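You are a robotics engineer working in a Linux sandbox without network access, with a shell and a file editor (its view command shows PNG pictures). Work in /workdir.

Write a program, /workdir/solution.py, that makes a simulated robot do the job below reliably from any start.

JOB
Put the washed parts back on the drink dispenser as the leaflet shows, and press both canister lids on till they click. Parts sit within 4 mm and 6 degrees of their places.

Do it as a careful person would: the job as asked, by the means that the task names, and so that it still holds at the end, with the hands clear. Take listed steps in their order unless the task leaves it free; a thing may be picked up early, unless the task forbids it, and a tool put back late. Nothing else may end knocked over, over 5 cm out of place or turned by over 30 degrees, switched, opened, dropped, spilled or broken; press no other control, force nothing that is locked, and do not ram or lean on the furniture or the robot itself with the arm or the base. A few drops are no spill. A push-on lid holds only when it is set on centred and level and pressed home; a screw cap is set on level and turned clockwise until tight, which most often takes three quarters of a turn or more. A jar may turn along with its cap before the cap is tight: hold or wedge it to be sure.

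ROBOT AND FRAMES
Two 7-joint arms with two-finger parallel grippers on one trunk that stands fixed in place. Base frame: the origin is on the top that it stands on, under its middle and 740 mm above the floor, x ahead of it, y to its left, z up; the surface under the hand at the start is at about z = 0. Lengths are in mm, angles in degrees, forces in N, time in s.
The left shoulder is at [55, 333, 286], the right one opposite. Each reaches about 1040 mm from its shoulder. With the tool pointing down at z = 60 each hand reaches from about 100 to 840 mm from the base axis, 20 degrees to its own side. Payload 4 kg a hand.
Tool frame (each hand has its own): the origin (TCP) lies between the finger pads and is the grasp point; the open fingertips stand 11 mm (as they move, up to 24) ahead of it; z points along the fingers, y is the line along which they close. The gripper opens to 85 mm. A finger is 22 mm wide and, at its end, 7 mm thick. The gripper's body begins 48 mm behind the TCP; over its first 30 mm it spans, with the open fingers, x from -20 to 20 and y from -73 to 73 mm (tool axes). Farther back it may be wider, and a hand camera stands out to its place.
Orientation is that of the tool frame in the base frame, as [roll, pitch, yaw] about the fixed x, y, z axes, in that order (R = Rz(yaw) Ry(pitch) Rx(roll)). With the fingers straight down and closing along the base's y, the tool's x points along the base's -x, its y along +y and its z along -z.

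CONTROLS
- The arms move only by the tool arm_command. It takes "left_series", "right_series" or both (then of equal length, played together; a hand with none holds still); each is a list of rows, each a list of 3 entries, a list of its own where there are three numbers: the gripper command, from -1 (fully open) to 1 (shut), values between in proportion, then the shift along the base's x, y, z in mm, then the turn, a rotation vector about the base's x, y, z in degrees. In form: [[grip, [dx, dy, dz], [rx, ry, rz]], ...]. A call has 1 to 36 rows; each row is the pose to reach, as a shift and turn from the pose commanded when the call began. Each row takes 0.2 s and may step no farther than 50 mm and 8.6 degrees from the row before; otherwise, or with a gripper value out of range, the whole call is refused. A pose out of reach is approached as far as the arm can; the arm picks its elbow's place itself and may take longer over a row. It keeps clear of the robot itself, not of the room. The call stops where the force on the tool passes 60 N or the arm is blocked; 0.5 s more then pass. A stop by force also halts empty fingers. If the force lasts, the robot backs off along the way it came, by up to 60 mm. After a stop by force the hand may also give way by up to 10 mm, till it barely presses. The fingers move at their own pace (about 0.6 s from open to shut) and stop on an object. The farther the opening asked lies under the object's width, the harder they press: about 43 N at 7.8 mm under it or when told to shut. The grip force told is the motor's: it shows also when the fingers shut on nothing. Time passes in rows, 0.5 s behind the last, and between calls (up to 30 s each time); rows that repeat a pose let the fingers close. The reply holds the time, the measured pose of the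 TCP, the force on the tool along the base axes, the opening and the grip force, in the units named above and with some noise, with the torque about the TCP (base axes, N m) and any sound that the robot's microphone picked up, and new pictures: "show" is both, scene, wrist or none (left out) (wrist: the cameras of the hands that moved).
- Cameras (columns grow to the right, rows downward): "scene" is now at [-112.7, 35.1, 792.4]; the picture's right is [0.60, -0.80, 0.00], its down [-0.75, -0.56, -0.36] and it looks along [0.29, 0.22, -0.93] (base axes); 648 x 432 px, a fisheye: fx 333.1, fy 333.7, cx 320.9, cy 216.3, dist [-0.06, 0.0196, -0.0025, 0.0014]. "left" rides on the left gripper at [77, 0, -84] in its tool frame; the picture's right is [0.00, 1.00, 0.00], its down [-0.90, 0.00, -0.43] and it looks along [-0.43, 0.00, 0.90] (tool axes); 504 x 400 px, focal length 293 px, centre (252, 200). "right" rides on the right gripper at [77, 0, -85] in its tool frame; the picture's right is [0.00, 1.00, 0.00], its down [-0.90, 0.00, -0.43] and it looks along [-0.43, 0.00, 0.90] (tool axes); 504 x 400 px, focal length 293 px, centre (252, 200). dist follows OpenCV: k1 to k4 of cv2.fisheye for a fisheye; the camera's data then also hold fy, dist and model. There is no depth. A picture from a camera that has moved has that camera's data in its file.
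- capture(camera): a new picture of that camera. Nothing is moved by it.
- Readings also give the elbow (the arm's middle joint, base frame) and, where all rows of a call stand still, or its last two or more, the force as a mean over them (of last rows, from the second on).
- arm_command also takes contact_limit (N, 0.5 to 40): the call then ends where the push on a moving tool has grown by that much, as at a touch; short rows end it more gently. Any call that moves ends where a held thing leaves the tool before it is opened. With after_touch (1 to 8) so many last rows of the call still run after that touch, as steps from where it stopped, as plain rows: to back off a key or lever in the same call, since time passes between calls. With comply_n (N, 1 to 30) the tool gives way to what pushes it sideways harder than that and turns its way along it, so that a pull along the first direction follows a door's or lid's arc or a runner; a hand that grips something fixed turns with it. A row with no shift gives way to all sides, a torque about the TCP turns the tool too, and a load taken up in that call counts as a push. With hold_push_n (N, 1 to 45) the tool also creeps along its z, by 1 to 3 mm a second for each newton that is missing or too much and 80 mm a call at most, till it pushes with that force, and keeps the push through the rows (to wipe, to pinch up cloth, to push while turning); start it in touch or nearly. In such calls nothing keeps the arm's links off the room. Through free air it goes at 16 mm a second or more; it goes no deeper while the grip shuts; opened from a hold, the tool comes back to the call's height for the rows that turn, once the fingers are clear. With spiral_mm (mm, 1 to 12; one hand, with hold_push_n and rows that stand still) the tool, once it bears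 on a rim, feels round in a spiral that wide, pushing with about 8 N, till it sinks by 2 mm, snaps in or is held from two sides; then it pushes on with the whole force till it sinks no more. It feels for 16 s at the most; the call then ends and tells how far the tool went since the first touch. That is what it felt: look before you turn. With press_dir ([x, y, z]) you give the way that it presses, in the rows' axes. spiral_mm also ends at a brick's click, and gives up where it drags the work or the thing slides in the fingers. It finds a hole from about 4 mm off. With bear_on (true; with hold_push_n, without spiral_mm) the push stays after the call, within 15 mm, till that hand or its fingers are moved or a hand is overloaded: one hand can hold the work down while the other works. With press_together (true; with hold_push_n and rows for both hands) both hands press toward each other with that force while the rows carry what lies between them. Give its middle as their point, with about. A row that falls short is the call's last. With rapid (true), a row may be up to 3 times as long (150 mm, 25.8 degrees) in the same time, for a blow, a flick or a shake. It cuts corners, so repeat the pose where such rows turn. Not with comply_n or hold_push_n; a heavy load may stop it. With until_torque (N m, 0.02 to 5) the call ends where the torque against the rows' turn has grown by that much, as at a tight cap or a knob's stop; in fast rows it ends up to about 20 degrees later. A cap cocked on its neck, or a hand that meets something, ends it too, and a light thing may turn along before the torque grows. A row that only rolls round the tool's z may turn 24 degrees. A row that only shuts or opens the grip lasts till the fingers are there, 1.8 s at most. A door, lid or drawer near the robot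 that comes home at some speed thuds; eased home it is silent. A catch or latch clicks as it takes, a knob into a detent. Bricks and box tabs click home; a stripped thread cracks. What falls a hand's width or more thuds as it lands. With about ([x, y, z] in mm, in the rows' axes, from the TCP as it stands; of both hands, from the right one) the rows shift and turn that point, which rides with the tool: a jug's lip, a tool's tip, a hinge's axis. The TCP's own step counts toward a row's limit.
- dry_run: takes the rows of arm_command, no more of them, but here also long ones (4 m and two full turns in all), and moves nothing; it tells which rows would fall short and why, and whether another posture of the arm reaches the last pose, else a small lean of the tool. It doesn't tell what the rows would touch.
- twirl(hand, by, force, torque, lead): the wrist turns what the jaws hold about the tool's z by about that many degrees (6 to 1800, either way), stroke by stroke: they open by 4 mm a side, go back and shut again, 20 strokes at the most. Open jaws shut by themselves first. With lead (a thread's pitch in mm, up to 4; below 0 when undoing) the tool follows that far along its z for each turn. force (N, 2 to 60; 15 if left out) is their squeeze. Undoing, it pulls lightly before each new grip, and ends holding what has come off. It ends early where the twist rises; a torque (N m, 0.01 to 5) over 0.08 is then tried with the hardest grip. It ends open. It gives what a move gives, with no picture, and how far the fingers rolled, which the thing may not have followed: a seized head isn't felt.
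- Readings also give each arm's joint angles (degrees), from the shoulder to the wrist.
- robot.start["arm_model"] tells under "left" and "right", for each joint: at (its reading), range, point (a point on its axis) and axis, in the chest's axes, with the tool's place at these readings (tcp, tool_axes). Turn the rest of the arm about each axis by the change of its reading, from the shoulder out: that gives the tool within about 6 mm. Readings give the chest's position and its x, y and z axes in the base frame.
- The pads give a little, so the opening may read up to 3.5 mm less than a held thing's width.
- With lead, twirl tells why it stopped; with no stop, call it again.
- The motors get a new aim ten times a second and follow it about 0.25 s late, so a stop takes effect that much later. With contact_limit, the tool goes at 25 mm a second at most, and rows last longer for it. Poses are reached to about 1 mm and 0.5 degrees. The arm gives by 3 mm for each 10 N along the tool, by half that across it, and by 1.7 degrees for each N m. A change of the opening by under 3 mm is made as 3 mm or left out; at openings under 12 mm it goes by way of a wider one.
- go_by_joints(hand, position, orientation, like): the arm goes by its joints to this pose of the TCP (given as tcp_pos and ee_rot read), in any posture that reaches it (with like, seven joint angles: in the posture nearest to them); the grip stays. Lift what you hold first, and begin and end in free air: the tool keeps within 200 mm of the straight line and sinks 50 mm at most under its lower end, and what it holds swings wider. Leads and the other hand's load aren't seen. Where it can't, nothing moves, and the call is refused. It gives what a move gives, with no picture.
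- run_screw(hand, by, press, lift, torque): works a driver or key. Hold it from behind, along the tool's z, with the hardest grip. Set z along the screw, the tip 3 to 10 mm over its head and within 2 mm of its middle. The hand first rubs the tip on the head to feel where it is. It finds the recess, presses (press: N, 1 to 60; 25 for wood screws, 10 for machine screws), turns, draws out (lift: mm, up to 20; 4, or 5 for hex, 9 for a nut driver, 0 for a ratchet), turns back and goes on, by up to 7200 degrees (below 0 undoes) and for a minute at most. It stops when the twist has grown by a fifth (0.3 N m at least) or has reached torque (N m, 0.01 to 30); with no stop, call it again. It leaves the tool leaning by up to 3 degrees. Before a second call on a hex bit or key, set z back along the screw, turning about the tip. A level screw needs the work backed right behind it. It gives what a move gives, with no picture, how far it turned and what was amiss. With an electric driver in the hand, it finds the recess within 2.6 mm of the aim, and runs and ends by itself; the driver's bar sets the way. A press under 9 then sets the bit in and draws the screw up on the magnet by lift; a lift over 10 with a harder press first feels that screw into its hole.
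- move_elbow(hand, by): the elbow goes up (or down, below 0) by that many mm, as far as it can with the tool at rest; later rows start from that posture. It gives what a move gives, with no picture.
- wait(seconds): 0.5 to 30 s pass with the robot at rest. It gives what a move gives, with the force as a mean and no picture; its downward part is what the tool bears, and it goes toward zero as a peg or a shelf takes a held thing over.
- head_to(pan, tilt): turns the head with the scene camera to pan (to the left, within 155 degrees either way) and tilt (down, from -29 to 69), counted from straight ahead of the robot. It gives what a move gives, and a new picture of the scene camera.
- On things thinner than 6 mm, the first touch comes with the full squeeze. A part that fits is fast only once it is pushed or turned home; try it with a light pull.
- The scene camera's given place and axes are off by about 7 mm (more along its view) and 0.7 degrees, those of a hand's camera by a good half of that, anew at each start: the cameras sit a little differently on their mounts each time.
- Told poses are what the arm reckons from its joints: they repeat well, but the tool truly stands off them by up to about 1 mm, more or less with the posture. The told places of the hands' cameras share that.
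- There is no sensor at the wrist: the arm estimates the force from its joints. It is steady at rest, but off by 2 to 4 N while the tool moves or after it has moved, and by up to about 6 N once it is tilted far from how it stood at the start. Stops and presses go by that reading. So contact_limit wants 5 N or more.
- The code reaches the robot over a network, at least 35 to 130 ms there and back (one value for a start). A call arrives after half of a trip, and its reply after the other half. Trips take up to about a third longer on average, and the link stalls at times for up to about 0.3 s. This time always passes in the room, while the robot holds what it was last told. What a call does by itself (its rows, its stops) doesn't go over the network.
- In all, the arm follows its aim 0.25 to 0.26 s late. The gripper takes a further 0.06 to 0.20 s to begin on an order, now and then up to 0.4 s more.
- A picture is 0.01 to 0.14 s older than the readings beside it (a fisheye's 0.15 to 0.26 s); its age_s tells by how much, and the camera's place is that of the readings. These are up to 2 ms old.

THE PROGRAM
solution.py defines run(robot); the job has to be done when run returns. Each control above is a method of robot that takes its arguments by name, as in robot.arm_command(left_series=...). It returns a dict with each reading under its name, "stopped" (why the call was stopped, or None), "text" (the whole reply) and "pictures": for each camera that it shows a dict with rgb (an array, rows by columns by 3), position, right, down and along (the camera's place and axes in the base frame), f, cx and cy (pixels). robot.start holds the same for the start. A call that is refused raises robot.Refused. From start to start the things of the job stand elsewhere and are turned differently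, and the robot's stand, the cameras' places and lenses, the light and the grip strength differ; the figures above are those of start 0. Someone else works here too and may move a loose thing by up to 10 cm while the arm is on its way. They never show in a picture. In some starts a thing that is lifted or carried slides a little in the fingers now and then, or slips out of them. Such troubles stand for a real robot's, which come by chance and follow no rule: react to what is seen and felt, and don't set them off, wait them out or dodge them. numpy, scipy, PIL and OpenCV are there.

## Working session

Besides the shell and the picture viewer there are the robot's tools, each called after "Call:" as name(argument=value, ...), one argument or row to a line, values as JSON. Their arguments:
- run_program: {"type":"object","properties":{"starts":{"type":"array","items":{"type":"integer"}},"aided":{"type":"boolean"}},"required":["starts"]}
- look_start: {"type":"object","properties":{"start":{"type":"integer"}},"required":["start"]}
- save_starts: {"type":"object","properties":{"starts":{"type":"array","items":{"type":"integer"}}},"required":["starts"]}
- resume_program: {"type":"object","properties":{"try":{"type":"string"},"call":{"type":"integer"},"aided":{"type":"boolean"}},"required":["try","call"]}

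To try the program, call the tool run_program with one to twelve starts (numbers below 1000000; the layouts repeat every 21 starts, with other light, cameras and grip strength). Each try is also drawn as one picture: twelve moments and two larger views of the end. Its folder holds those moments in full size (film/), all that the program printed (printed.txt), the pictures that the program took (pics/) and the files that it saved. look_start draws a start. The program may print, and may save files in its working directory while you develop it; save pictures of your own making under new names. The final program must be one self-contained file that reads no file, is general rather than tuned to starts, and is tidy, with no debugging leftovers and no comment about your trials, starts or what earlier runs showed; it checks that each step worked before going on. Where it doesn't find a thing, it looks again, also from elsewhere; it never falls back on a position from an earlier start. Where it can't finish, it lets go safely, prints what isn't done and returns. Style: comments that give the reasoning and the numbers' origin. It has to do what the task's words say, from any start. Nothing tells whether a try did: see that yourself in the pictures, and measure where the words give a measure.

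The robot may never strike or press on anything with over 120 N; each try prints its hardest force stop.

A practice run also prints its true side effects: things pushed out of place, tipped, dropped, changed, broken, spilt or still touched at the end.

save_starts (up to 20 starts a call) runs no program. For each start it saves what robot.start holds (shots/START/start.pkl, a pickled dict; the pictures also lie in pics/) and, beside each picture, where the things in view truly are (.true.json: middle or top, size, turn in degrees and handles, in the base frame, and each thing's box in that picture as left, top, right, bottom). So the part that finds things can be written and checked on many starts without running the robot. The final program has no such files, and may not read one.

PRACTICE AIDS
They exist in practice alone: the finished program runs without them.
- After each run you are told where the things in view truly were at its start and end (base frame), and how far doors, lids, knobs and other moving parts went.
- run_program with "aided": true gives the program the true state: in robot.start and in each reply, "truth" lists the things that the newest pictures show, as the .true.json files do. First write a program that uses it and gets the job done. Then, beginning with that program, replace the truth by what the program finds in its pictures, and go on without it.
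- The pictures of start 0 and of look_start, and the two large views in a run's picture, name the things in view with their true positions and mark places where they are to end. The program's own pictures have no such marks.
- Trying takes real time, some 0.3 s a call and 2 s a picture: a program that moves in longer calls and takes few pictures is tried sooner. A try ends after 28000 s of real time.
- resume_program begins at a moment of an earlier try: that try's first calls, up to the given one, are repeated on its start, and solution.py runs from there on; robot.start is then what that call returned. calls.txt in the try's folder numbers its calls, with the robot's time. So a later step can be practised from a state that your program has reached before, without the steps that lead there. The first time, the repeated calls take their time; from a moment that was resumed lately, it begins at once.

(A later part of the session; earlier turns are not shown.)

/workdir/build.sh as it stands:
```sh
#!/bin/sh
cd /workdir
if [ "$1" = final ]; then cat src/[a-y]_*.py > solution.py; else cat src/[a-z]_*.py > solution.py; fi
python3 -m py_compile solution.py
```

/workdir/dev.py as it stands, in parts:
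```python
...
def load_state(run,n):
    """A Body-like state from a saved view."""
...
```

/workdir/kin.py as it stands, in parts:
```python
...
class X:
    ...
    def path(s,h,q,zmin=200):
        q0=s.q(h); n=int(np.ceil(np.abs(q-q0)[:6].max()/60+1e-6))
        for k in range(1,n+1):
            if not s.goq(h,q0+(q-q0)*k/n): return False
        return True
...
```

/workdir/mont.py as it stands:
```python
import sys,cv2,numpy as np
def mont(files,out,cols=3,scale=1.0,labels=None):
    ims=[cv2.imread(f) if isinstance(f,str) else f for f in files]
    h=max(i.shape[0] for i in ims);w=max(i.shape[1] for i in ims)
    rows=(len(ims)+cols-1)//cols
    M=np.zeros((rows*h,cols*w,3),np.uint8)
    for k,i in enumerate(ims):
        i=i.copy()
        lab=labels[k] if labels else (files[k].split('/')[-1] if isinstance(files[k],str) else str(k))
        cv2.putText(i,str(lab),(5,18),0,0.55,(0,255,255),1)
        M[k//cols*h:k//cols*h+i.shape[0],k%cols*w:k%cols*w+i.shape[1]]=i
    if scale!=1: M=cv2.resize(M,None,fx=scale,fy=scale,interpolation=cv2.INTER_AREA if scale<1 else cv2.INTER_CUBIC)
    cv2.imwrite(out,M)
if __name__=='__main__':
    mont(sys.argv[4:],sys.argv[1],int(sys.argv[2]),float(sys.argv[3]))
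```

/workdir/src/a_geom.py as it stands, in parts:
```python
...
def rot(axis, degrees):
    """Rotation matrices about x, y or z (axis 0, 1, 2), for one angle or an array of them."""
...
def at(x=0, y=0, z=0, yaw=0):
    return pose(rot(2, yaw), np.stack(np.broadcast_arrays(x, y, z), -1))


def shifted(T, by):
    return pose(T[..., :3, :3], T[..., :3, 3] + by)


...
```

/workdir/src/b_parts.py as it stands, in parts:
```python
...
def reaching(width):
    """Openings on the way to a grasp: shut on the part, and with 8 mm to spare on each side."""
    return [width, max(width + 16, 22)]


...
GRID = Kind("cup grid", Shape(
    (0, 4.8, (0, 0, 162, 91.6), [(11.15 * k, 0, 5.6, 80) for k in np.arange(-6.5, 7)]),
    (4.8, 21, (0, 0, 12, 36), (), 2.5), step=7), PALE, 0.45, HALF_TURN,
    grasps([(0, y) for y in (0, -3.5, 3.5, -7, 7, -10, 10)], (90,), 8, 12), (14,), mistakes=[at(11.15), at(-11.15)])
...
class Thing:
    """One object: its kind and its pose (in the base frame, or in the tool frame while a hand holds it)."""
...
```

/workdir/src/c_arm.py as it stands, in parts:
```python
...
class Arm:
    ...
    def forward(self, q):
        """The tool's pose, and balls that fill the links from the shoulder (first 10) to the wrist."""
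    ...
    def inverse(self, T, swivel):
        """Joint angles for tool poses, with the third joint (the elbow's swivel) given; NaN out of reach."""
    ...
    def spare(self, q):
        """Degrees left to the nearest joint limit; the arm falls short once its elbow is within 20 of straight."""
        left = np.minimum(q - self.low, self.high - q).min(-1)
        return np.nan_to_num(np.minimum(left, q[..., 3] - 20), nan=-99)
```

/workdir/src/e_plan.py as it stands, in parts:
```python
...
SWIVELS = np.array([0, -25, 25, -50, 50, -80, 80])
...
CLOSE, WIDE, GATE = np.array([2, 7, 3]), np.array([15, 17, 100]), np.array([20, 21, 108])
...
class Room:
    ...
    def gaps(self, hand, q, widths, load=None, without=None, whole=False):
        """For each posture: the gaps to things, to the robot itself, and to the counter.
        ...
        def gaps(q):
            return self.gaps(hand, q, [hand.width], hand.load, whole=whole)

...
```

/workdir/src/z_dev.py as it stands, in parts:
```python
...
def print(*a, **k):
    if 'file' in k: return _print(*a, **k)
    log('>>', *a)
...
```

```bash
cd /workdir; cat src/g_find.py src/z_dev.py; cat /tmp/t31.py; cat sm.sh lg.sh
```

```text
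# ---------------------------------------------------------------------------------- finding things

ON_COUNTER = [4, 4, 0, 0, 0, 3]  # the freedom of a thing that stands on the counter

LEANS = nudge([(x, y, z, a, b, 0) for x in range(-6, 7, 3) for y in range(-6, 7, 3) for z in range(-12, 13, 4)
               for a in range(-20, 21, 5) for b in range(-20, 21, 5)])  # how a fallen part may lie off the level


class Scout:
    """Finds the dispenser, the leaflet and the parts, and learns how the cameras sit."""

    MOUNT_FREEDOM = [2, 2, 2, 0.4, 0.4, 0.4]

    def __init__(self, body):
        self.body, self.room = body, body.room
        pictures = body.robot.start["pictures"]
        self.views = [body.view(pictures[hand.side], hand) for hand in body.hands]
        self.scenes = [body.view(pictures["scene"])]
        self.pad_sights = [self.sight_pads(hand, pictures[hand.side]) for hand in body.hands]

    def sight_pads(self, hand, picture):
        """The pads' place is known exactly, so their picture shows how the hand's camera is shifted."""
        thing, view = pads(hand.width, hand.tool), View(picture, told_pose(picture), hand.mount, np.zeros((0, 4)))
        points, tangents, _ = view.edges(thing)
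        _, normals, scale = view.trace(thing.T, points, tangents)
        shifts = np.array(list(itertools.product(np.arange(-12.0, 13), repeat=3)))
        pixels = view.lens(apply(inv(view.told) @ thing.T, points) - shifts[:, None])
        scores = (sample(blur(view.lines, 1.5), pixels) * doubled(normals) * scale[:, None]).sum((1, 2))
        hand.mount.T = at(*shifts[scores.argmax()])
        fit([(thing, view)], {hand.mount: self.MOUNT_FREEDOM}, [3, 2, 2, 1.5, 1.5, 1])
        return thing, view

    def dispenser_guesses(self, view):
        """Likely poses of the dispenser round the largest red patch; its tower looks alike from both sides."""
        red, green, blue = np.moveaxis(view.colour, -1, 0)
        reddish = (red - green > 0.3) & (np.abs(green - blue) < (red - green) / 2)
        ticks = np.arange(-1100.0, 1101, 20)
        grid = np.stack(np.meshgrid(ticks, ticks, [120], indexing="ij"), -1)[:, :, 0]
        patch = cv2.blur(sample(reddish.astype(np.float32), view.project(grid)) * view.shows(grid), (9, 9))
        if patch.max() < 0.2:
            return []
        centre = grid[np.unravel_index(patch.argmax(), patch.shape)][:2]
        return [T @ flip for _, T in candidates(view, DISPENSER.shape, np.eye(4), range(0, 360, 6), centre, 140, 5, 2)
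                for flip in (np.eye(4), at(0, 110, 0, 180))]

    def dispenser_in(self, view, guess):
        """How much a picture speaks for the dispenser near a pose, and its best fit there."""
        if view.support(Thing(DISPENSER, guess))[1] < 0.1:
            return 0, guess
        _, T = candidates(view, DISPENSER.shape, np.eye(4), yaw_of(guess) + np.arange(-4, 5, 2), guess[:2, 3], 28, 4, 1)[0]
        thing = Thing(DISPENSER, T)
        fit([(thing, view)], {thing: [10, 10, 6, 1, 1, 4]}, [4, 3, 3, 2, 2, 1.5])
        amount = len(view.edges(thing)[0]) / len(DISPENSER.shape.points)
        return (view.support(thing)[0] - 0.25) * amount, at(*thing.T[:2, 3], 0, yaw_of(thing.T))  # 0.25 is chance

    def turn_head(self, pan, tilt):
        reply = self.body.order("head_to", pan=float(np.clip(pan, -150, 150)), tilt=float(np.clip(tilt, 30, 68)))
        self.scenes.append(self.body.view(reply["pictures"]["scene"]))
        return self.scenes[-1]

    def swing_arms(self):
        """Turns each arm outward, high above the counter, as it may be hiding something."""
        for hand in self.body.hands:
            spots = self.body.parking(hand, max(hand.q[0] - 25, -130))
            self.body.park(hand, spots[hand.arm.forward(spots)[0][:, 2, 3] > 400])

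    def find_dispenser(self):
        views = self.views + self.scenes
        for pan in (60, 0, -60, None):
            verdicts = [[self.dispenser_in(view, guess) for view in views]
                        for guess in itertools.chain(*map(self.dispenser_guesses, views))]
            best = max(verdicts, key=lambda verdict: sum(worth for worth, _ in verdict), default=[(0, None)])
            worth, T = max(best, key=lambda item: item[0])
            if worth > 0.08:
                self.room.dispenser = Thing(DISPENSER, T, np.eye(4))
                self.room.things = [self.room.dispenser]
                return
            if pan is not None:
                self.swing_arms()
                views = [self.turn_head(pan, 55)] + [self.body.look(hand) for hand in self.body.hands]
        raise Trouble("the dispenser is not to be seen")

    def leaflet_in(self, view):
        """The best fit of a sheet that faces the front and is full of print, with its worth."""
        D, found = self.room.dispenser, [(0, None)]
        sheet = np.array(list(itertools.product(range(-190, 191, 10), range(-130, 131, 10), [0])))
        for centre in apply(D.T, np.array([(x, 330, 0) for x in (-300, 0, 300, 600)])):
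            for _, T in candidates(view, LEAFLET.shape, EASEL, yaw_of(D.T) + np.arange(-30, 31, 3), centre[:2], 160, 8, 3):
                thing = Thing(LEAFLET, T)
                fit([(thing, view)], {thing: [10, 6, 10, 1, 3, 3]}, [4, 3, 3, 2, 2, 1.5], [D])
                support, share = view.support(thing, [D])
                face = apply(thing.T, sheet)
                face = face[view.shows(face)]
                if share > 0.6 and len(face) and not thing.overlaps(D):
                    found.append((support * norm(sample(view.lines, view.project(face)[None]), axis=2).mean(), thing))
        return max(found, key=lambda item: item[0])

    def find_leaflet(self):
        """The leaflet's easel is only an obstacle; the head camera shows it whole unless an arm is in front."""
        x, y, _ = apply(self.room.dispenser.T, np.array([150, 250, 0]))[0] - HEAD_POST[-1, :3]
        for turn in range(5):
            view = self.turn_head(np.degrees(np.arctan2(y, x)), 50) if turn else self.scenes[0]
            if view.support(self.room.dispenser)[1] > 0.3:
                fit([(self.room.dispenser, view)], {view.mount: [5, 5, 8, 0.6, 0.6, 0.6]}, [4, 3, 3, 2, 2, 1.5])
            worth, thing = self.leaflet_in(view)
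            if worth > 0.08:
                sights = [(thing, view) for view in [view] + self.views if view.support(thing)[1] > 0.2]
                fit(sights, {thing: [10, 6, 10, 1, 2, 2]}, [6, 4, 4, 3, 2, 2], self.room.things)
                self.room.things.append(thing)
                return
            if turn:
                self.swing_arms()

    def sightings(self, view, kinds, centres, reach, known):
        """Parts that the picture bears out on the counter round some centres, each with its worth."""
        found = []
        for kind, centre in itertools.product(kinds, centres):
            for score, T in candidates(view, kind.shape, np.eye(4), kind.yaws, centre[:2], reach, 3, 3):
                thing = Thing(kind, T)
                if score > 0.12 and view.support(thing, known)[1] > 0.55 and view.has_colour(thing, known):
                    fit([(thing, view)], {thing: ON_COUNTER}, [3, 2, 1.5, 1], known)
                    settle(thing, [view], known)
                    support, share = view.support(thing, known)
                    if support > kind.least and not any(map(thing.overlaps, known)):
                        found.append(((support - kind.least) * share ** 2 * len(kind.shape.points) ** 0.5, thing))
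        return found

    def missing(self, things):
        """The kinds of which `things` has too few, once for each missing part."""
        kinds = [kind for kind, _ in STEPS]
        for thing in things:
            if thing.kind in kinds:
                kinds.remove(thing.kind)
        return kinds

    def outlooks(self, spots):
        """Postures to look down from, each with its hand and the spots that it should show."""
        found = []
        for hand, view in zip(self.body.hands, self.views):
            q = self.room.waypoints(hand, (315, 390), (-144, -72, 0, 72, 144))
            q = q[(self.room.gaps(hand, q, [OPEN]) >= GATE).all(1)]
            for posture, camera in zip(q, hand.arm.forward(q)[0] @ hand.sight):
                local = apply(inv(camera), spots)  # the fingers fill the picture's lower corners
                shown = (np.abs(view.lens(local) - view.centre + [0, 30]) < view.centre - [35, 65]).all(1)
                found.append((hand, posture, shown & self.plain_from(camera[:3, 3], spots)))
        return found

    def plain_from(self, eye, spots):
        """Which spots are near enough to an eye for small parts to show, and not behind the dispenser."""
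        into = inv(self.room.dispenser.T)
        behind = DISPENSER.shape.hides(apply(into, spots), apply(into, eye)[0], 15)
        return (norm(spots - eye, axis=1) < 600) & ~behind

    def tour(self, views, centre=None):
        """Yields pictures of the counter, each with the spots it shows: of all of it, or from a centre outward."""
        D = self.room.dispenser
        spots = np.array(list(itertools.product(range(-580, 661, 40), range(-300, 341, 40), [10])), float)
        spots = apply(D.T, spots[DISPENSER.shape.distance(spots) > 30])
        feet = np.array([(0, 0, 0)] + [hand.arm.shoulder for hand in self.body.hands])
        spots = spots[norm((spots[:, None] - feet)[..., :2], axis=2).min(1) > 90]
        want = np.ones(len(spots)) if centre is None else 0.001 + np.exp(-norm(spots[:, :2] - centre[:2], axis=1) / 60)
        outlooks, views = self.outlooks(spots), list(views)
        for _ in range(24):
            if not views:
                worth = [want[shown].sum() / (5000 + np.abs(q - hand.q) @ LEVERS) for hand, q, shown in outlooks]
                hand, q, shown = outlooks.pop(int(np.argmax(worth)))
                want[shown] *= 0.5
                try:
                    self.body.travel(hand, q)
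                except Trouble:
                    continue
                self.body.grip(hand, OPEN)
                views.append(self.body.look(hand))
            view = views.pop(0)
            shown = view.shows(spots, 20) & self.plain_from(view.eye, spots)
            want[shown] *= 0.2
            yield view, spots[shown]

    def survey(self, views=()):
        """Looks over the counter till no part is missing; faint sightings count only after many pictures."""
        D, known, sightings, seen, surest = self.room.dispenser, list(self.room.things), [], [], 0
        tiles = apply(D.T, np.array(list(itertools.product(range(-500, 601, 180), range(-250, 301, 180), [10]))))
        wanted = self.missing(known)
        for view, spots in self.tour(views):
            seen.append(view)
            worth, T = self.dispenser_in(view, D.T) if len(known) == 1 else (0, None)
            if worth > max(surest, 0.06):  # a hand's camera places the dispenser better than the head's
                surest, D.T = worth, T
            centres = [tile for tile in tiles if (norm(spots - tile, axis=1) < 150).any()]
            sightings += self.sightings(view, dict.fromkeys(wanted), centres, 96, known)
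            things, sure = list(known), list(known)
            for worth, thing in sorted(sightings, key=lambda item: -item[0]):
                if thing.kind in self.missing(things) and not any(map(thing.overlaps, things)):
                    things.append(thing)
                    sure += [thing] * int(worth > 3 - 0.2 * len(seen))
            self.room.things, wanted = things, self.missing(sure)
            if not wanted:
                break
        return seen

    def borne_out(self, thing, views, freedom):
        """Fits a part to the pictures that show it. Gives its spare support, or -1 where it can't be."""
        things, kind = self.room.things, thing.kind
        views = [view for view in views if view.support(thing, things)[1] > 0.4]
        fit([(thing, view) for view in views], {thing: freedom}, [6, 4, 3, 2, 1.5, 1.5], things)
        settle(thing, views, things)
        supports = np.array([view.support(thing, things) for view in views])
        twins = [other for other in things if other.kind is kind and norm((other.T - thing.T)[:3, 3]) < 20]
        if len(views) < 2 or twins or supports[:, 1].min() < 0.3 or apply(thing.T, kind.shape.hull)[:, 2].min() < -4:
            return -1
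        coloured = any(view.has_colour(thing, things) for view in views)
        return np.average(supports[:, 0], weights=supports[:, 1]) - kind.least if coloured else -1

    def fallen_in(self, views, lost):
        """The best fit, to two or more pictures, of a part that fell: it may lean on something or lie on its side."""
        kind, things, found = lost.kind, self.room.things, [(0, None)]
        over = DISPENSER.shape.distance(apply(inv(self.room.dispenser.T), lost.T[:3, 3] * [1, 1, 0]))[0] < 40
        for view, level, rest in itertools.product(views[-2:], (0, 28, 133, 165)[:4 if over else 2], kind.rests):
            yaws = kind.yaws if rest is kind.rests[0] else range(0, 360, 8)
            for score, T in candidates(view, kind.shape, at(z=level) @ rest, yaws, lost.T[:2, 3], 150, 3, 3):
                flat, leaning = Thing(kind, T), Thing(kind, T)
                if score > 0.08 and view.support(flat, things)[1] > 0.4:
                    locate(view, leaning, things, [3] * 6, [(T @ LEANS, [3] * 6, 0)])
                    found.append((self.borne_out(leaning, views, [6] * 6), leaning))
                    if flat.loose:  # a free fit always gains a little, so it has to be clearly better
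                        found.append((self.borne_out(flat, views, ON_COUNTER) + 0.05, flat))
        return max(found, key=lambda item: item[0])

    def recover(self, lost):
        """Looks for a part that fell or was moved, from the place where it last was outward."""
        views, found = [], [(0, None)]
        for view, _ in self.tour([], lost.T[:3, 3]):
            views.append(view)
            self.refresh(view)
            if len(views) > 1:
                found.append(self.fallen_in(views, lost))
            worth, thing = max(found, key=lambda item: item[0])
            if worth > 0.16 - 0.03 * len(views) and thing:
                self.room.things.append(thing)
                return
            if len(views) == 5:
                break
        self.survey()

    def calibrate(self):
        """Fits the hand cameras' mounts and all things together, to every picture taken so far."""
        things = self.room.things
        sights = [(thing, view) for thing in things for view in self.views
                  if np.prod(view.support(thing, things)) > 0.4 * thing.kind.least]
        freedom = {thing: ON_COUNTER for thing in things}
        freedom.update({hand.mount: self.MOUNT_FREEDOM for hand in self.body.hands})
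        fit(sights + self.pad_sights, freedom, [4, 3, 3, 2, 2, 1.5, 1.5, 1, 1], things)
        for thing in things:
            settle(thing, [view for seen, view in sights if seen is thing], things)

    def find_all(self):
        self.find_dispenser()
        self.views = self.survey(self.views)
        self.calibrate()
        self.find_leaflet()
        self.room.floor = 0

    def refresh(self, view, wanted=None):
        """Measures the loose parts in a close picture anew, and tells whether the wanted one is in sight."""
        things, seen = self.room.things, False
        for thing in things:
            if thing.kind.takes and thing.loose and (thing is wanted or view.support(thing, things)[1] > 0.7):
                others = [other for other in things if other is not thing]
                trial = Thing(thing.kind, thing.T)
                fit([(trial, view)], {trial: ON_COUNTER}, [6, 4, 3, 2, 1.5, 1.5], others)
                found = [trial] if view.support(trial, others)[0] > thing.kind.least else []
                if not found or thing is wanted:  # it may have been moved by a hand's width
                    found += [new for _, new in self.sightings(view, [thing.kind], [thing.T[:, 3]], 110, others)]
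                if found:
                    thing.T = max(found, key=lambda new: view.evidence(new, others)).T
                    seen |= thing is wanted
        return seen


import pickle, time, os
np.set_printoptions(precision=1, suppress=True, linewidth=200)
LOG = open('log.txt', 'w')
def log(*a): LOG.write(' '.join(map(str, a)).replace('np.float64', '').replace('array', '').replace('([', '[').replace('])', ']') + '\n'); LOG.flush()
class Spy:
    def __init__(s, robot):
        s._r = robot; s.start = robot.start; s.Refused = robot.Refused; s.n = 0; s.truth = robot.start.get('truth'); s.t0 = time.time()
    def __getattr__(s, name):
        def call(**k):
            short = {a: (f'{len(v)} rows to {v[-1][0]:.2f} {np.array(v[-1][1])} {np.array(v[-1][2])}' if a.endswith('series') else np.array(v) if isinstance(v, list) else v) for a, v in k.items() if a != 'show'}
            try: r = getattr(s._r, name)(**k)
            except s.Refused as e:
                log('  REFUSED', name, short, e); raise
            s.n += 1
            h = k.get('hand') or ('left' if 'left_series' in k else 'right' if 'right_series' in k else None)
            log(f'  #{s.n} {time.time()-s.t0:.0f}s t={r.get("time")}', name, *[f'{a}={v}' for a, v in short.items()], *(['->', np.array(r[h + '_tcp_pos']), 'q', np.array(r[h + '_joint angles']).round(), 'w', r[h + '_gripper_width'], 'F', np.array(r[h + '_wrist_force'])] if h else []), r.get('stopped') or '', *re.findall('heard:.*', r['text']))
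            if r.get('pictures'): s.truth = r.get('truth')
            s.last = r
            return r
        return call
_view = Body.view
NV = [0]
def view(self, picture, hand=None):
    v = _view(self, picture, hand); v.n = NV[0]; NV[0] += 1
    side = [hand.side if hand else 'scene']
    pickle.dump(dict(picture=picture, told=v.told, side=side[0], mount=v.mount.T, balls=v.balls, fingers=hand and (hand.width, v.fingers[0].T), truth=self.robot.truth, things=[(t.kind.name, t.T, t.seat) for t in self.room.things],
                     grasp=hand and hand.grasp and tuple(hand.grasp), hands=[(h.side, h.q, h.tool, h.width, h.load and (h.load.kind.name, h.load.T)) for h in self.hands]), open(f'v{v.n:03d}.pkl', 'wb'))
    log('  view', v.n, side[0], v.eye)
    return v
Body.view = view
_print = print
def print(*a, **k):
    if 'file' in k: return _print(*a, **k)
    log('>>', *a)
def true_pose(t):
    T = at(*t['centre'][:2], t.get('foot_top_z', [0])[0], t['yaw'])
    return T @ at(0, 27) if t['name'] in ('cocoa canister', 'malt canister') else T
def versus(robot, thing, T=None):
    T = thing.T if T is None else T
    c = [t for t in robot.truth or [] if t['name'].endswith(thing.kind.name)]
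    if not c: return None
    t = min(c, key=lambda t: norm(true_pose(t)[:3, 3] - T[:3, 3]))
    return difference(thing.kind.nearest_turn(true_pose(t), T), T)[[0, 1, 2, 5]], t['tilt']
def wrap(cls, name, after):
    f = getattr(cls, name)
    def g(self, *a, **k):
        t0 = time.time(); r = f(self, *a, **k); after(self, r, time.time() - t0, *a); return r
    setattr(cls, name, g)
wrap(Scout, 'leaflet_in', lambda s, r, dt, *a: log('leaflet', r[0], r[1] and r[1].T[:3, 3]))
wrap(Scout, 'sightings', lambda s, r, dt, *a: log(f'sightings {dt:.1f}s', [(t.kind.name.split()[-1], round(float(w), 1), t.T[:2, 3].round().tolist()) for w, t in r]))
wrap(Scout, 'find_all', lambda s, r, dt: log('FOUND', *[f'\n   {t.kind.name} {t.T[:3, 3]} {yaw_of(t.T):.1f}' for t in s.room.things], *[difference(np.eye(4), h.mount.T).round(2).tolist() for h in s.body.hands]))
wrap(Scout, 'refresh', lambda s, r, dt, v, t=None: t and log(f'refresh {dt:.1f}s', r, t.kind.name, t.T[:3, 3], np.array(v.support(t, s.room.things)).round(2).tolist(), versus(s.body.robot, t)))
wrap(Job, 'plan', lambda s, r, dt, *a: r and log(f'PLAN {dt:.1f}s', r and (r.hand.side, r.thing.kind.name, round(float(r.cost)), r.grasp.tool[:3, 3], r.grasp.tool[:3, 2].round(2).tolist(), r.take.joints[0], r.put.joints[0])))
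wrap(Job, 'preview', lambda s, r, dt, p, b: log('preview', *[(t.kind.name.split()[-1], (versus(s.body.robot, t) or [0])[0]) for t in b]))
wrap(Job, 'measure', lambda s, r, dt, h, b=(): log(f'measure {dt:.1f}s sup {r:.2f} in hand', inv(h.load.T)[:3, 3], Rotation.from_matrix(h.load.T[:3, :3]).as_euler('zxy', degrees=True), 'err', versus(s.body.robot, h.load, h.tool @ h.load.T), *[(t.kind.name.split()[-1], (versus(s.body.robot, t) or [0])[0]) for t in b]))
_run = run
def run(robot):
    pickle.dump(robot.start, open('start.pkl', 'wb'))
    _run(Spy(robot))
wrap(Scout, 'fallen_in', lambda s, r, dt, *a: log(f'fallen {dt:.1f}s', round(float(r[0]), 2), r[1] and (r[1].T[:3, 3], r[1].T[:3, 2].round(2).tolist(), versus(s.body.robot, r[1]))))
DROPS = {}
_take = Job.take
def take(self, plan):
    _take(self, plan)
    how = DROPS.pop(plan.thing.kind.name, None)
    if how:
        b, h = self.body, plan.hand
        if how == 'mid':
            path = self.room.route(h, plan.put.joints[-1], whole=False)
            b.travel(h, path[0] if len(path) > 1 else (h.q + path[0]) / 2)
        if how == 'put': b.travel(h, plan.put.joints[-1])
        if how == 'tilt': b.glide(h, [h.tool @ pose(rot(1, 25))])
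        log('>> FORCED DROP', how, h.tool[:3, 3])
        b.grip(h, h.grasped + 12); b.grip(h, 0)
Job.take = take
import sys; sys.path.insert(0,'/workdir')
from dev import *
run=sys.argv[1]; n=int(sorted(glob.glob(f'runs/{run}/v*.pkl'))[-1][-7:-4])
b=load_state(run,n); room=b.room
room.things=[t for t in room.things if t.kind is not GRID]; g=Thing(GRID,at(154,37,0,4)); room.things.append(g)
for h in b.hands:
    for gr in GRID.takes:
        if abs(gr.tool[1,3]+0)>12: continue
        for T in g.T@GRID.turns@gr.tool:
            q=h.arm.inverse(T,SWIVELS); sp=h.arm.spare(q); ok=sp>0.5
            if ok.any():
                G=room.gaps(h,q[ok],reaching(12),None,g); i=G[:,1].argmax()
                if G[i,1]>0: print(h.side,gr.tool[:3,3],gr.tool[1,2].round(2),q[ok][i].round(),G[i],room.way_out(h,q[ok][i],reaching(12),Thing(GRID,inv(gr.tool)),30,g) is not None)
#!/bin/bash
# sm.sh RUNPREFIX : troubles of each start
for d in runs/$1_start*; do echo "== $d"; grep -E "^>>|REFUSED|Error|Traceback" $d/log.txt | grep -v -E "trials|below|sits|peck 0 0 short|^>> pressed .* 1$" | sed -e 's/position.*like.*}//' | cut -c1-150 | uniq -c | head -${2:-14}; done
#!/bin/bash
# lg.sh RUN [pattern] : compact log
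grep -v "^sightings" runs/$1/log.txt | sed -e 's/  */ /g' -e 's/\[ /[/g' -e 's/like=\[[^]]*\]//' -e 's/orientation=\[[^]]*\]//' -e 's/position=\[[^]]*\]//' -e 's/np.float[0-9]*//g' -e 's/arm_command //' -e 's/go_by_joints hand=/J /' -e 's/_series=/ /' -e 's/contact_limit/cl/' -e 's/ t=[0-9.None]*//' | grep -E "${2:-.}"
```

```bash
cd /workdir; ./build.sh; cat dev.py | head -80; cat edit.py; python3 /tmp/t31.py 022_start34 | head -60
```

```text
import sys,re,pickle,json,glob,time,os
exec(''.join(open(f).read() for f in sorted(glob.glob('/workdir/src/[a-y]_*.py'))))
from mont import mont
np.set_printoptions(precision=1,suppress=True,linewidth=200)
def bright(rgb,g=0.7):
    a=rgb[...,::-1].astype(float); return np.clip((a/np.percentile(a,99.5))**g*255,0,255).astype(np.uint8)
def draw(view,rgb,things,z=2,others=(),cols=None):
    im=cv2.resize(bright(rgb),None,fx=z,fy=z,interpolation=cv2.INTER_CUBIC)
    for k,t in enumerate(things):
        P,_,_=view.edges(t,others)
        for u in (view.project(apply(t.T,P))+.5)*z-.5:
            cv2.circle(im,(int(u[0]*16),int(u[1]*16)),10,cols[k] if cols else (0,255,0),-1,cv2.LINE_AA,4)
    return im
def balls_of(r,arms):
    B=[HEAD_POST]
    for s,a in arms.items():
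        T,C=a.forward(np.array(r[s+'_joint angles'])); H=hand_balls(r[s+'_gripper_width'])
        B+=[a.column,np.c_[C,a.LINK_RADII],np.c_[apply(T,H[:,:3]),H[:,3]]]
    return np.concatenate(B)
KINDS={k.name:k for k in (PAN,GRID,BRIDGE,FUNNEL,HOOD,ROTOR,COCOA,MALT,LID,LEAFLET)}; KINDS['drink dispenser']=DISPENSER
def true_thing(t):
    k=KINDS.get(t['name'])
    if k is None: return None
    T=at(*t['centre'][:2],t['foot_top_z'][0] if 'foot_top_z' in t else 0,t['yaw'])
    if k in (COCOA,MALT): T=T@at(0,27)
    if k is LEAFLET: T=T@EASEL
    return Thing(k,T)
LAY=pickle.load(open('/workdir/layouts.pkl','rb'))
def layout(n):
    out=[]
    for t in map(true_thing,LAY[n%21]):
        if t and not any(u.kind is t.kind and norm(u.T[:3,3]-t.T[:3,3])<20 for u in out): out.append(t)
    return out
KINDS['dispenser']=DISPENSER
def load_view(run,n):
    d=pickle.load(open(sorted(glob.glob(f'/workdir/runs/{run}*/v{n:03d}.pkl'),key=len)[0],'rb')); m=Mount(); m.T=d['mount']
    v=View(d['picture'],d.get('told',told_pose(d['picture'])),m,d['balls'],[pads(*d['fingers'])] if d.get('fingers') else []); v.side=d['side']; v.rgb=d['picture']['rgb']; v.truth=d['truth']; v.things=[]
    for name,T,seat in d['things']: t=Thing(KINDS[name],T); t.seat=seat; v.things.append(t)
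    v.held=None
    for side,q,tool,w,load in d['hands']:
        if side==d['side']:
            v.tool=tool; v.q=q; v.width=w
            if load: v.held=Thing(KINDS[load[0]],tool@load[1])
    return v
def load_state(run,n):
    """A Body-like state from a saved view."""
    f=sorted(glob.glob(f'/workdir/runs/{run}*/v{n:03d}.pkl'),key=len)[0]; d=pickle.load(open(f,'rb')); st=pickle.load(open(os.path.dirname(f)+'/start.pkl','rb'))
    b=Body(type('R',(),dict(start=st))); b.room.floor=0; b.scout=Scout(b)
    for name,T,seat in d['things']: t=Thing(KINDS[name],T); t.seat=seat; b.room.things.append(t)
    b.room.dispenser=b.room.things[0]
    for h,(side,q,tool,w,load) in zip(b.hands,d['hands']):
        h.q,h.tool,h.width=q,tool,w
        if load: h.load=Thing(KINDS[load[0]],load[1]); h.grasped=w
    return b
DPOS={0:(270,300),20:(270,300),2:(270,350),13:(270,350),17:(270,350),4:(270,600),7:(270,600),12:(270,500),3:(320,650),8:(320,650),11:(320,650),16:(320,650),19:(320,550),15:(320,450),5:(320,350),6:(320,350),9:(320,350),14:(320,350),18:(320,300),10:(320,250)}
def true_D(n): return Thing(DISPENSER,at(450,-80) if n%21==1 else at(*DPOS[n%21],0,-90))
def sub(f,a,b,n=1):
    f='/workdir/src/'+f+'.py' if '/' not in f and not f.endswith('.py') else f
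    s=open(f).read(); assert s.count(a)>=1,(f,a); open(f,'w').write(s.replace(a,b) if n==0 else s.replace(a,b,n))
def cut(f,a,b,new):
    f='/workdir/src/'+f+'.py' if '/' not in f and not f.endswith('.py') else f
    s=open(f).read(); i=s.index(a); j=s.index(b,i) if b else len(s); open(f,'w').write(s[:i]+new+s[j:])
left [ 0.   0.  32.5] 0.0 [ 72.  32.   0. 132.   0.  16.  14.] [40.   6.1  8. ] False
left [ 0.   0.  32.5] 0.0 [  72.   32.    0.  132.    0.   16. -166.] [40.   6.1  8. ] False
left [-0.  -2.8 34.3] 0.21 [ 41.  49. -50. 119.  49.  51. -37.] [40.   2.2  8.5] False
left [-0.  -2.8 34.3] 0.21 [ 33.  42. -50. 143. -78. -28. -85.] [40.  15.4  8.5] False
left [ 0.   2.8 34.3] -0.21 [ 33.  42. -50. 143. -78. -28.  95.] [40.  15.4  8.5] False
left [ 0.   2.8 34.3] -0.21 [ 41.  49. -50. 119.  49.  51. 143.] [40.   2.2  8.5] False
left [-0.  -5.5 34.9] 0.41 [ 35.  78. -80. 107.  62.  91. -52.] [40.   1.9  8.9] False
left [ 0.   5.5 34.9] -0.41 [ 35.  78. -80. 107.  62.  91. 128.] [40.   1.9  8.9] False
left [-0.  -7.9 34.3] 0.59 [ 49.  64. -50.  96.  39.  82. -30.] [40.   5.5  9.1] False
left [ 0.   7.9 34.3] -0.59 [ 49.  64. -50.  96.  39.  82. 150.] [40.   5.5  9.1] False
left [ -0.  -10.   32.6] 0.74 [ 45.  91. -80.  84.  56. 115. -47.] [40.  15.2  9.1] False
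left [ 0.  10.  32.6] -0.74 [ 53.  73. -50.  84.  38.  96. 151.] [40.  15.2  9.1] True
left [ 0.  -3.5 32.5] 0.0 [ 54.  35. -25. 131.  41.  22. -27.] [40.   4.8  8. ] False
left [ 0.  -3.5 32.5] 0.0 [  72.   31.    0.  133.    0.   16. -166.] [40.   7.6  8. ] False
left [-0.  -6.3 34.3] 0.21 [ 57.  40. -25. 119.  28.  40. -16.] [40.   2.1  8.5] False
left [-0.  -6.3 34.3] 0.21 [ 21.  66. -80. 143. -84. -62. -80.] [40.  17.7  8.5] False
left [ 0.  -0.7 34.3] -0.21 [ 68.  30.   0. 143.  35.  -6. -18.] [40.  13.2  8.5] False
left [ 0.  -0.7 34.3] -0.21 [  92.   38.   25.  122.  -20.   37. -147.] [40.   2.5  8.5] False
left [-0.  -9.  34.9] 0.41 [ 93.  45.  25. 109. -14.  54.  26.] [40.   1.8  8.9] False
left [ 0.   2.  34.9] -0.41 [  76.   43.    0.  109.    5.   52. -174.] [40.   2.2  8.9] False
left [ -0.  -11.4  34.3] 0.59 [77. 51.  0. 96.  5. 68.  5.] [40.   6.6  9.1] False
left [ 0.   4.4 34.3] -0.59 [ 62.  54. -25.  97.  23.  72. 167.] [40.   4.7  9.1] False
left [ 0.   6.5 32.6] -0.74 [ 64.  63. -25.  85.  22.  86. 168.] [40.  13.6  9.1] True
left [ 0.   3.5 32.5] 0.0 [ 72.  31.   0. 133.   0.  16.  14.] [40.   7.6  8. ] False
left [ 0.   3.5 32.5] 0.0 [ 54.  35. -25. 131.  41.  22. 153.] [40.   4.8  8. ] False
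left [-0.   0.7 34.3] 0.21 [ 30.  72. -80. 120.  68.  79. -57.] [40.   2.5  8.5] False
left [-0.   0.7 34.3] 0.21 [ 68.  30.   0. 143.  35.  -6. 162.] [40.  13.2  8.5] False
left [ 0.   6.3 34.3] -0.21 [ 21.  66. -80. 143. -84. -62. 100.] [40.  17.7  8.5] False
left [ 0.   6.3 34.3] -0.21 [ 57.  40. -25. 119.  28.  40. 164.] [40.   2.1  8.5] False
left [-0.  -2.  34.9] 0.41 [ 76.  43.   0. 109.   5.  52.   6.] [40.   2.2  8.9] False
left [ 0.   9.  34.9] -0.41 [  93.   45.   25.  109.  -14.   54. -154.] [40.   1.8  8.9] False
left [-0.  -4.4 34.3] 0.59 [77. 51.  0. 98.  6. 67.  5.] [40.   4.7  9.1] False
left [ 0.  11.4 34.3] -0.59 [  93.   53.   25.   97.  -12.   69. -157.] [40.   6.6  9.1] False
left [-0.  -6.5 32.6] 0.74 [ 64.  63. -25.  85.  22.  86. -12.] [40.  13.6  9.1] True
left [ 0.  -7.  32.5] 0.0 [ 26.  68. -80. 130.  78.  69. -65.] [40.   3.7  8. ] False
left [ 0.  -7.  32.5] 0.0 [ 107.   39.   50.  135.  -62.   34. -101.] [40.   9.3  8. ] True
left [-0.  -9.8 34.3] 0.21 [ 57.  40. -25. 118.  27.  40. -16.] [40.   2.3  8.5] False
left [-0.  -9.8 34.3] 0.21 [ 21.  66. -80. 144. -84. -62. -81.] [40.  20.1  8.5] False
left [ 0.  -4.2 34.3] -0.21 [ 22.  66. -80. 141. -85. -63. 101.] [40.  11.2  8.5] False
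left [ 0.  -4.2 34.3] -0.21 [  92.   37.   25.  122.  -20.   36. -147.] [40.   3.1  8.5] False
left [ 0.  -1.5 34.9] -0.41 [ 35.  77. -80. 108.  62.  91. 127.] [40.   2.8  8.9] False
left [ 0.   0.9 34.3] -0.59 [ 62.  54. -25.  98.  23.  71. 167.] [40.   4.1  9.1] False
left [ 0.   3.  32.6] -0.74 [ 52.  72. -50.  86.  38.  95. 151.] [40.  12.2  9.1] False
left [ 0.   7.  32.5] 0.0 [107.  39.  50. 135. -62.  34.  79.] [40.   9.3  8. ] True
left [ 0.   7.  32.5] 0.0 [ 26.  68. -80. 130.  78.  69. 115.] [40.   3.7  8. ] False
left [-0.   4.2 34.3] 0.21 [ 41.  48. -50. 120.  49.  50. -38.] [40.   3.1  8.5] False
left [-0.   4.2 34.3] 0.21 [ 22.  66. -80. 141. -85. -63. -79.] [40.  11.2  8.5] False
left [ 0.   9.8 34.3] -0.21 [ 21.  66. -80. 144. -84. -62.  99.] [40.  20.1  8.5] False
left [ 0.   9.8 34.3] -0.21 [ 57.  40. -25. 118.  27.  40. 164.] [40.   2.3  8.5] False
left [-0.   1.5 34.9] 0.41 [ 35.  77. -80. 108.  62.  91. -53.] [40.   2.8  8.9] False
left [-0.  -0.9 34.3] 0.59 [ 40.  84. -80.  97.  58. 103. -50.] [40.   4.1  9.1] False
left [-0.  -3.  32.6] 0.74 [ 52.  72. -50.  86.  38.  95. -29.] [40.  12.2  9.1] False
left [  0.  -10.   32.5] 0.0 [108.  41.  50. 132. -60.  35.  75.] [40.   2.9  8. ] False
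left [  0.  -10.   32.5] 0.0 [ 107.   39.   50.  135.  -62.   33. -101.] [40.  10.9  8. ] True
left [ 0.  -7.2 34.3] -0.21 [ 69.  30.   0. 142.  40.  -5. -23.] [40.   9.5  8.5] False
left [ 0.  -7.2 34.3] -0.21 [ 56.  39. -25. 122.  28.  38. 163.] [40.   3.9  8.5] False
left [ 0.  -4.5 34.9] -0.41 [ 59.  46. -25. 110.  24.  55. 166.] [40.   3.5  8.9] False
left [ 0.  -2.1 34.3] -0.59 [ 62.  54. -25.  98.  23.  71. 167.] [40.   3.7  9.1] False
left [ 0.   0.  32.6] -0.74 [ 52.  72. -50.  86.  38.  95. 151.] [40.  11.2  9.1] False
left [ 0.  10.  32.5] 0.0 [107.  39.  50. 135. -62.  33.  79.] [40.  10.9  8. ] True
```

```bash
cd /workdir; cat > /tmp/t32.py <<'EOF'
import sys; sys.path.insert(0,'/workdir')
from dev import *
run='022_start34'; n=int(sorted(glob.glob(f'runs/{run}/v*.pkl'))[-1][-7:-4])
b=load_state(run,n); room=b.room
room.things=[t for t in room.things if t.kind is not GRID]; g=Thing(GRID,at(154,37,0,4)); room.things.append(g)
h=b.hands[0]
def way_out(self, hand, q, widths, load=None, rise=0, without=None):
        ring = rot(2, np.arange(0, 360, 30))[..., 0]
        headings = np.r_[[[0, 0, 1]], ring * 0.25 + [0, 0, 0.97], ring * 0.7 + [0, 0, 0.7], ring]
        tools, joints = [hand.arm.forward(q)[0]], [q]
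        room = self.gaps(hand, q[None], widths, load, without)[0]
        print('start',q.round(),room)
        while (room < GATE).any():
            risen = tools[-1][2, 3] - tools[0][2, 3]
            steps = headings[:1] * min(12, rise - risen) if risen < rise - 0.1 else headings * 12
            nexts = shifted(tools[-1], steps)
            q = hand.arm.inverse(nexts, joints[0][2])
            ok = (hand.arm.spare(q) > min(2, hand.arm.spare(joints[0]) - 0.1)) & (np.abs(q - joints[-1]).max(1) < 15)
            if len(tools) > 34 or not ok.any():
                print('joint',len(tools)); return None
            nexts, q, steps = nexts[ok], q[ok], steps[ok]
            empty, laden = (self.gaps(hand, q, widths, carried, without) for carried in (None, load))
            upward = steps[:, 2] == norm(steps, axis=1)  # a part may slide up along what it sat in
            allowed = (empty >= np.minimum(CLOSE, room)).all(1) & (upward | (laden >= CLOSE + [4, 0, 0]).all(1))
            worth = np.minimum(laden - GATE, 0) @ [1, 1, 0] * 0.5 * (room[2] > GATE[2] - 30) + steps[:, 2] + upward
            if not allowed.any():
                print('none allowed',empty[:3],laden[:3]); return None
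            best = np.argmax(np.where(allowed, worth, -np.inf))
            tools.append(nexts[best])
            joints.append(q[best])
            room = laden[best]
            print('  ',tools[-1][:3,3],room,empty[best])
        return True
for k in (0,9,10,11):
  gr=GRID.takes[k]
  for T in g.T@GRID.turns@gr.tool:
    q=h.arm.inverse(T,SWIVELS); sp=h.arm.spare(q); ok=sp>0.5
    G=room.gaps(h,q[ok],reaching(12),None,g)
    for qq,gg in zip(q[ok],G):
        if gg[1]>7: print(k,way_out(room,h,qq,reaching(12),Thing(GRID,inv(gr.tool)),30,g))
EOF
python3 /tmp/t32.py | head -70
```

```text
start [  72.   31.    0.  133.    0.   16. -166.] [40.   7.6  0. ]
none allowed [[40.   6.7 20. ]] [[40.   6.7 12. ]]
9 None
start [ 53.  35. -25. 132.  42.  21. 152.] [40.   7.6  0. ]
none allowed [[40.   6.7 20. ]] [[40.   6.7 12. ]]
9 None
start [  91.   33.   25.  134.  -40.   21. -125.] [40.   7.6  0. ]
none allowed [[40.   6.7 20. ]] [[40.   6.7 12. ]]
9 None
start [ 37.  44. -50. 132.  65.  36. 128.] [40.   7.6  0. ]
none allowed [[40.   6.7 20. ]] [[40.   6.7 12. ]]
9 None
start [ 107.   40.   50.  134.  -61.   34. -102.] [40.   7.6  0. ]
none allowed [[40.   6.7 20. ]] [[40.   6.7 12. ]]
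9 None
start [ 25.  67. -80. 131.  79.  68. 114.] [40.   7.6 -0. ]
none allowed [[40.   6.7 20. ]] [[40.   6.7 12. ]]
9 None
start [  49.   33.  -25.  144.  -58.  -12. -105.] [40.  17.7  0. ]
   [153.6  43.3  46.3] [40.  17.3 12. ] [40.  17.3 20.5]
joint 2
10 None
start [ 32.  42. -50. 143. -77. -28. -86.] [40.  17.7  0. ]
   [153.6  43.3  46.3] [40.  17.3 12. ] [40.  17.3 20.5]
joint 2
10 None
start [ 21.  66. -80. 143. -84. -62. -80.] [40.  17.7  0. ]
   [153.6  43.3  46.3] [40.  17.3 12. ] [40.  17.3 20.5]
joint 2
10 None
start [ 68.  30.   0. 143.  35.  -6. -18.] [40.  13.2  0. ]
joint 1
11 None
start [ 50.  33. -25. 143. -63. -11.  80.] [40.  13.2  0. ]
   [154.   36.3  46.3] [40.  12.8 12. ] [40.  12.8 20.5]
joint 2
11 None
start [ 87.  32.  25. 144.  74. -17. -56.] [40.  13.2 -0. ]
   [154.   36.3  46.3] [40.  12.8 12. ] [40.  12.8 20.5]
joint 2
11 None
start [ 33.  42. -50. 142. -79. -28.  96.] [40.  13.2  0. ]
   [154.   36.3  46.3] [40.  12.8 12. ] [40.  12.8 20.5]
joint 2
11 None
start [ 21.  66. -80. 142. -85. -63. 101.] [40.  13.2  0. ]
   [154.   36.3  46.3] [40.  12.8 12. ] [40.  12.8 20.5]
joint 2
11 None
```

```bash
cd /workdir; cat /tmp/t12.py; nproc; grep -l "not where" runs/0[12]*/log.txt | wc -l; cat runs/022_start34/printed.txt | tail -30; ls runs/022_start34 | grep -v pkl
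```

```text
__import__('sys').path.insert(0,'/workdir')
from dev import *
from multiprocessing import Pool
EXTRA={4:(270,600),12:(270,500),19:(320,550)}
class Done(Exception): pass
class J(Job):
    def __init__(s,room,H): s.room=room; s.body=type('B',(),dict(hands=H))
    def take(s,plan): s.first=plan
    def deliver(s,h,way,goal): s.place=goal(); return s.first.thing
def one(n):
    st=pickle.load(open(f'shots/{n}/start.pkl','rb')); H=[Hand(st,s) for s in ('left','right')]; H[0].other,H[1].other=H[1],H[0]
    room=Room(); room.things=layout(n); room.floor=0
    if n in EXTRA: room.things.append(Thing(DISPENSER,at(*EXTRA[n],0,-90)))
    room.dispenser=[t for t in room.things if t.kind is DISPENSER][0]; out=f'{n} {room.dispenser.T[:2,3]}: '; t0=time.time(); job=J(room,H)
    f=lambda p:f'{p.hand.side[0]}{p.cost:.0f}/{np.degrees(np.arccos(-p.grasp.tool[2,2])):.0f}'
    for kind,seat in STEPS:
        c=[t for t in room.things if t.kind is kind and t.seat is None]; goal=room.dispenser.T@seat
        if not c: t=Thing(kind,goal); t.seat=seat; room.things.append(t); out+=' ?'; continue
        p=job.plan(c,goal,kind.stages[0]); out+=f' {kind.name.split()[-1][:3]}:'
        if not p:
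            t=c[0]; t1=time.time()
            try:
                out+=f'{t.T[:2,3]}'; job.relay(t,goal); out+=f'{f(job.first)}>{t.T[:2,3]}({time.time()-t1:.0f}s)'; p=job.plan(c,goal,kind.stages[0])
            except Trouble as e: out+=f'FAIL({time.time()-t1:.0f}s)'
        if p: t=p.thing; out+=f(p)
        t.T=goal; t.seat=seat
    return out+f' {time.time()-t0:.0f}s'
with Pool(2) as p:
    for o in p.imap(one,eval(sys.argv[1])): print(o,flush=True)
2
9
calls.txt
film
film.png
log.txt
pics
printed.txt
solution.py
```

```bash
cd /workdir; for d in runs/022_start*; do echo == $d; ./lg.sh $(basename $d) "^refresh|not where" | grep -B1 -A1 "not where" | cut -c1-170 | head -12; done
```

```text
== runs/022_start21
refresh 0.5s True cup grid [374.4 -174.9 0. ] [0.77, 1.0] ([-1.6, 0.1, 0. , 0.3], 0)
>> the cup grid is not where it was
refresh 0.7s True cup grid [302.8 -182.7 0. ] [0.76, 0.78] ([-2.2, 0.3, 0. , -0.1], 0)
>> the cup grid is not where it was
refresh 0.6s True cup grid [303.4 -182.6 0. ] [0.78, 1.0] ([-1.6, 0.4, 0. , -0.2], 0)
== runs/022_start23
refresh 0.3s True cup grid [190.1 129.7 0. ] [0.61, 1.0] ([0.1, -2.3, 0. , 0.9], 0)
>> the cup grid is not where it was
refresh 0.6s True cup grid [190.2 130. 0. ] [0.62, 1.0] ([0.2, -2. , 0. , 0.5], 0)
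== runs/022_start24
== runs/022_start28
refresh 0.2s False cup grid [226.5 320.6 0. ] [0.09, 0.52] ([-1.5, 1.6, 0. , 0.5], 0)
>> the cup grid is not where it was
refresh 0.8s False cup grid [227.2 319.8 0. ] [0.21, 0.53] ([-0.8, 0.8, 0. , 0.5], 0)
>> the cup grid is not where it was
refresh 0.6s False cup grid [226.8 319.6 0. ] [0.12, 0.53] ([-1.2, 0.6, 0. , 0.5], 0)
>> the cup grid is not where it was
refresh 0.3s False cup grid [227. 319.7 0. ] [0.15, 0.53] ([-1. , 0.7, 0. , 0.5], 0)
>> the cup grid is not where it was
refresh 0.4s False cup grid [227.1 319.6 0. ] [0.22, 0.53] ([-0.9, 0.6, 0. , 0.5], 0)
>> the cup grid is not where it was
refresh 0.2s False cup grid [226.9 319.5 0. ] [0.14, 0.53] ([-1.1, 0.5, 0. , 0.5], 0)
>> the cup grid is not where it was
== runs/022_start31
refresh 0.2s True powder rotor [516.8 587.3 -0. ] [0.53, 1.0] ([-0.2, 0.3, -0. , 0.1], 0)
>> the powder rotor is not where it was
refresh 0.1s True powder rotor [516.7 587. -0. ] [0.58, 1.0] ([-0.3, 0. , -0. , -0.2], 0)
== runs/022_start32
refresh 0.2s True mixing funnel [256.9 1020.3 -0. ] [0.64, 1.0] ([-0.1, 0.3, -0. , -4. ], 0)
>> the mixing funnel is not where it was
refresh 0.1s True mixing funnel [320. 1004.3 -0. ] [0.68, 1.0] ([-1. , 0.3, -0. , -7. ], 0)
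>> the mixing funnel is not where it was
refresh 0.1s True mixing funnel [320.2 1004.5 -0. ] [0.66, 1.0] ([-0.8, 0.5, -0. , -7. ], 0)
== runs/022_start34
refresh 0.5s True cup grid [232.2 65.6 0. ] [0.82, 1.0] ([0.2, -1.4, 0. , -0.4], 0)
>> the cup grid is not where it was
refresh 0.5s True cup grid [153.8 35. -0. ] [0.76, 0.98] ([-0.2, -2. , -0. , -0.4], 0)
>> the cup grid is not where it was
== runs/022_start37
refresh 0.5s True cup grid [272.1 374.5 0. ] [0.65, 1.0] ([1.1, -1.5, 0. , 0.1], 0)
>> the cup grid is not where it was
refresh 0.9s True cup grid [272.2 374.6 0. ] [0.64, 1.0] ([1.2, -1.4, 0. , -0. ], 0)
>> the cup grid is not where it was
refresh 0.6s True cup grid [272.1 374.4 0. ] [0.64, 1.0] ([1.1, -1.6, 0. , 0.1], 0)
>> the cup grid is not where it was
refresh 0.7s True cup grid [272.5 374.6 0. ] [0.65, 1.0] ([1.5, -1.4, 0. , 0. ], 0)
>> the cup grid is not where it was
refresh 1.9s True cup grid [272.3 374.7 0. ] [0.63, 1.0] ([1.3, -1.3, 0. , 0.1], 0)
refresh 0.6s True bowl bridge [295.9 489.9 -0. ] [0.52, 1.0] ([-0.1, -0.1, -0. , -0.2], 0)
>> the bowl bridge is not where it was
refresh 0.4s True bowl bridge [318.5 404.8 -0. ] [0.54, 1.0] ([-0.5, -0.2, -0. , 0.4], 0)
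```

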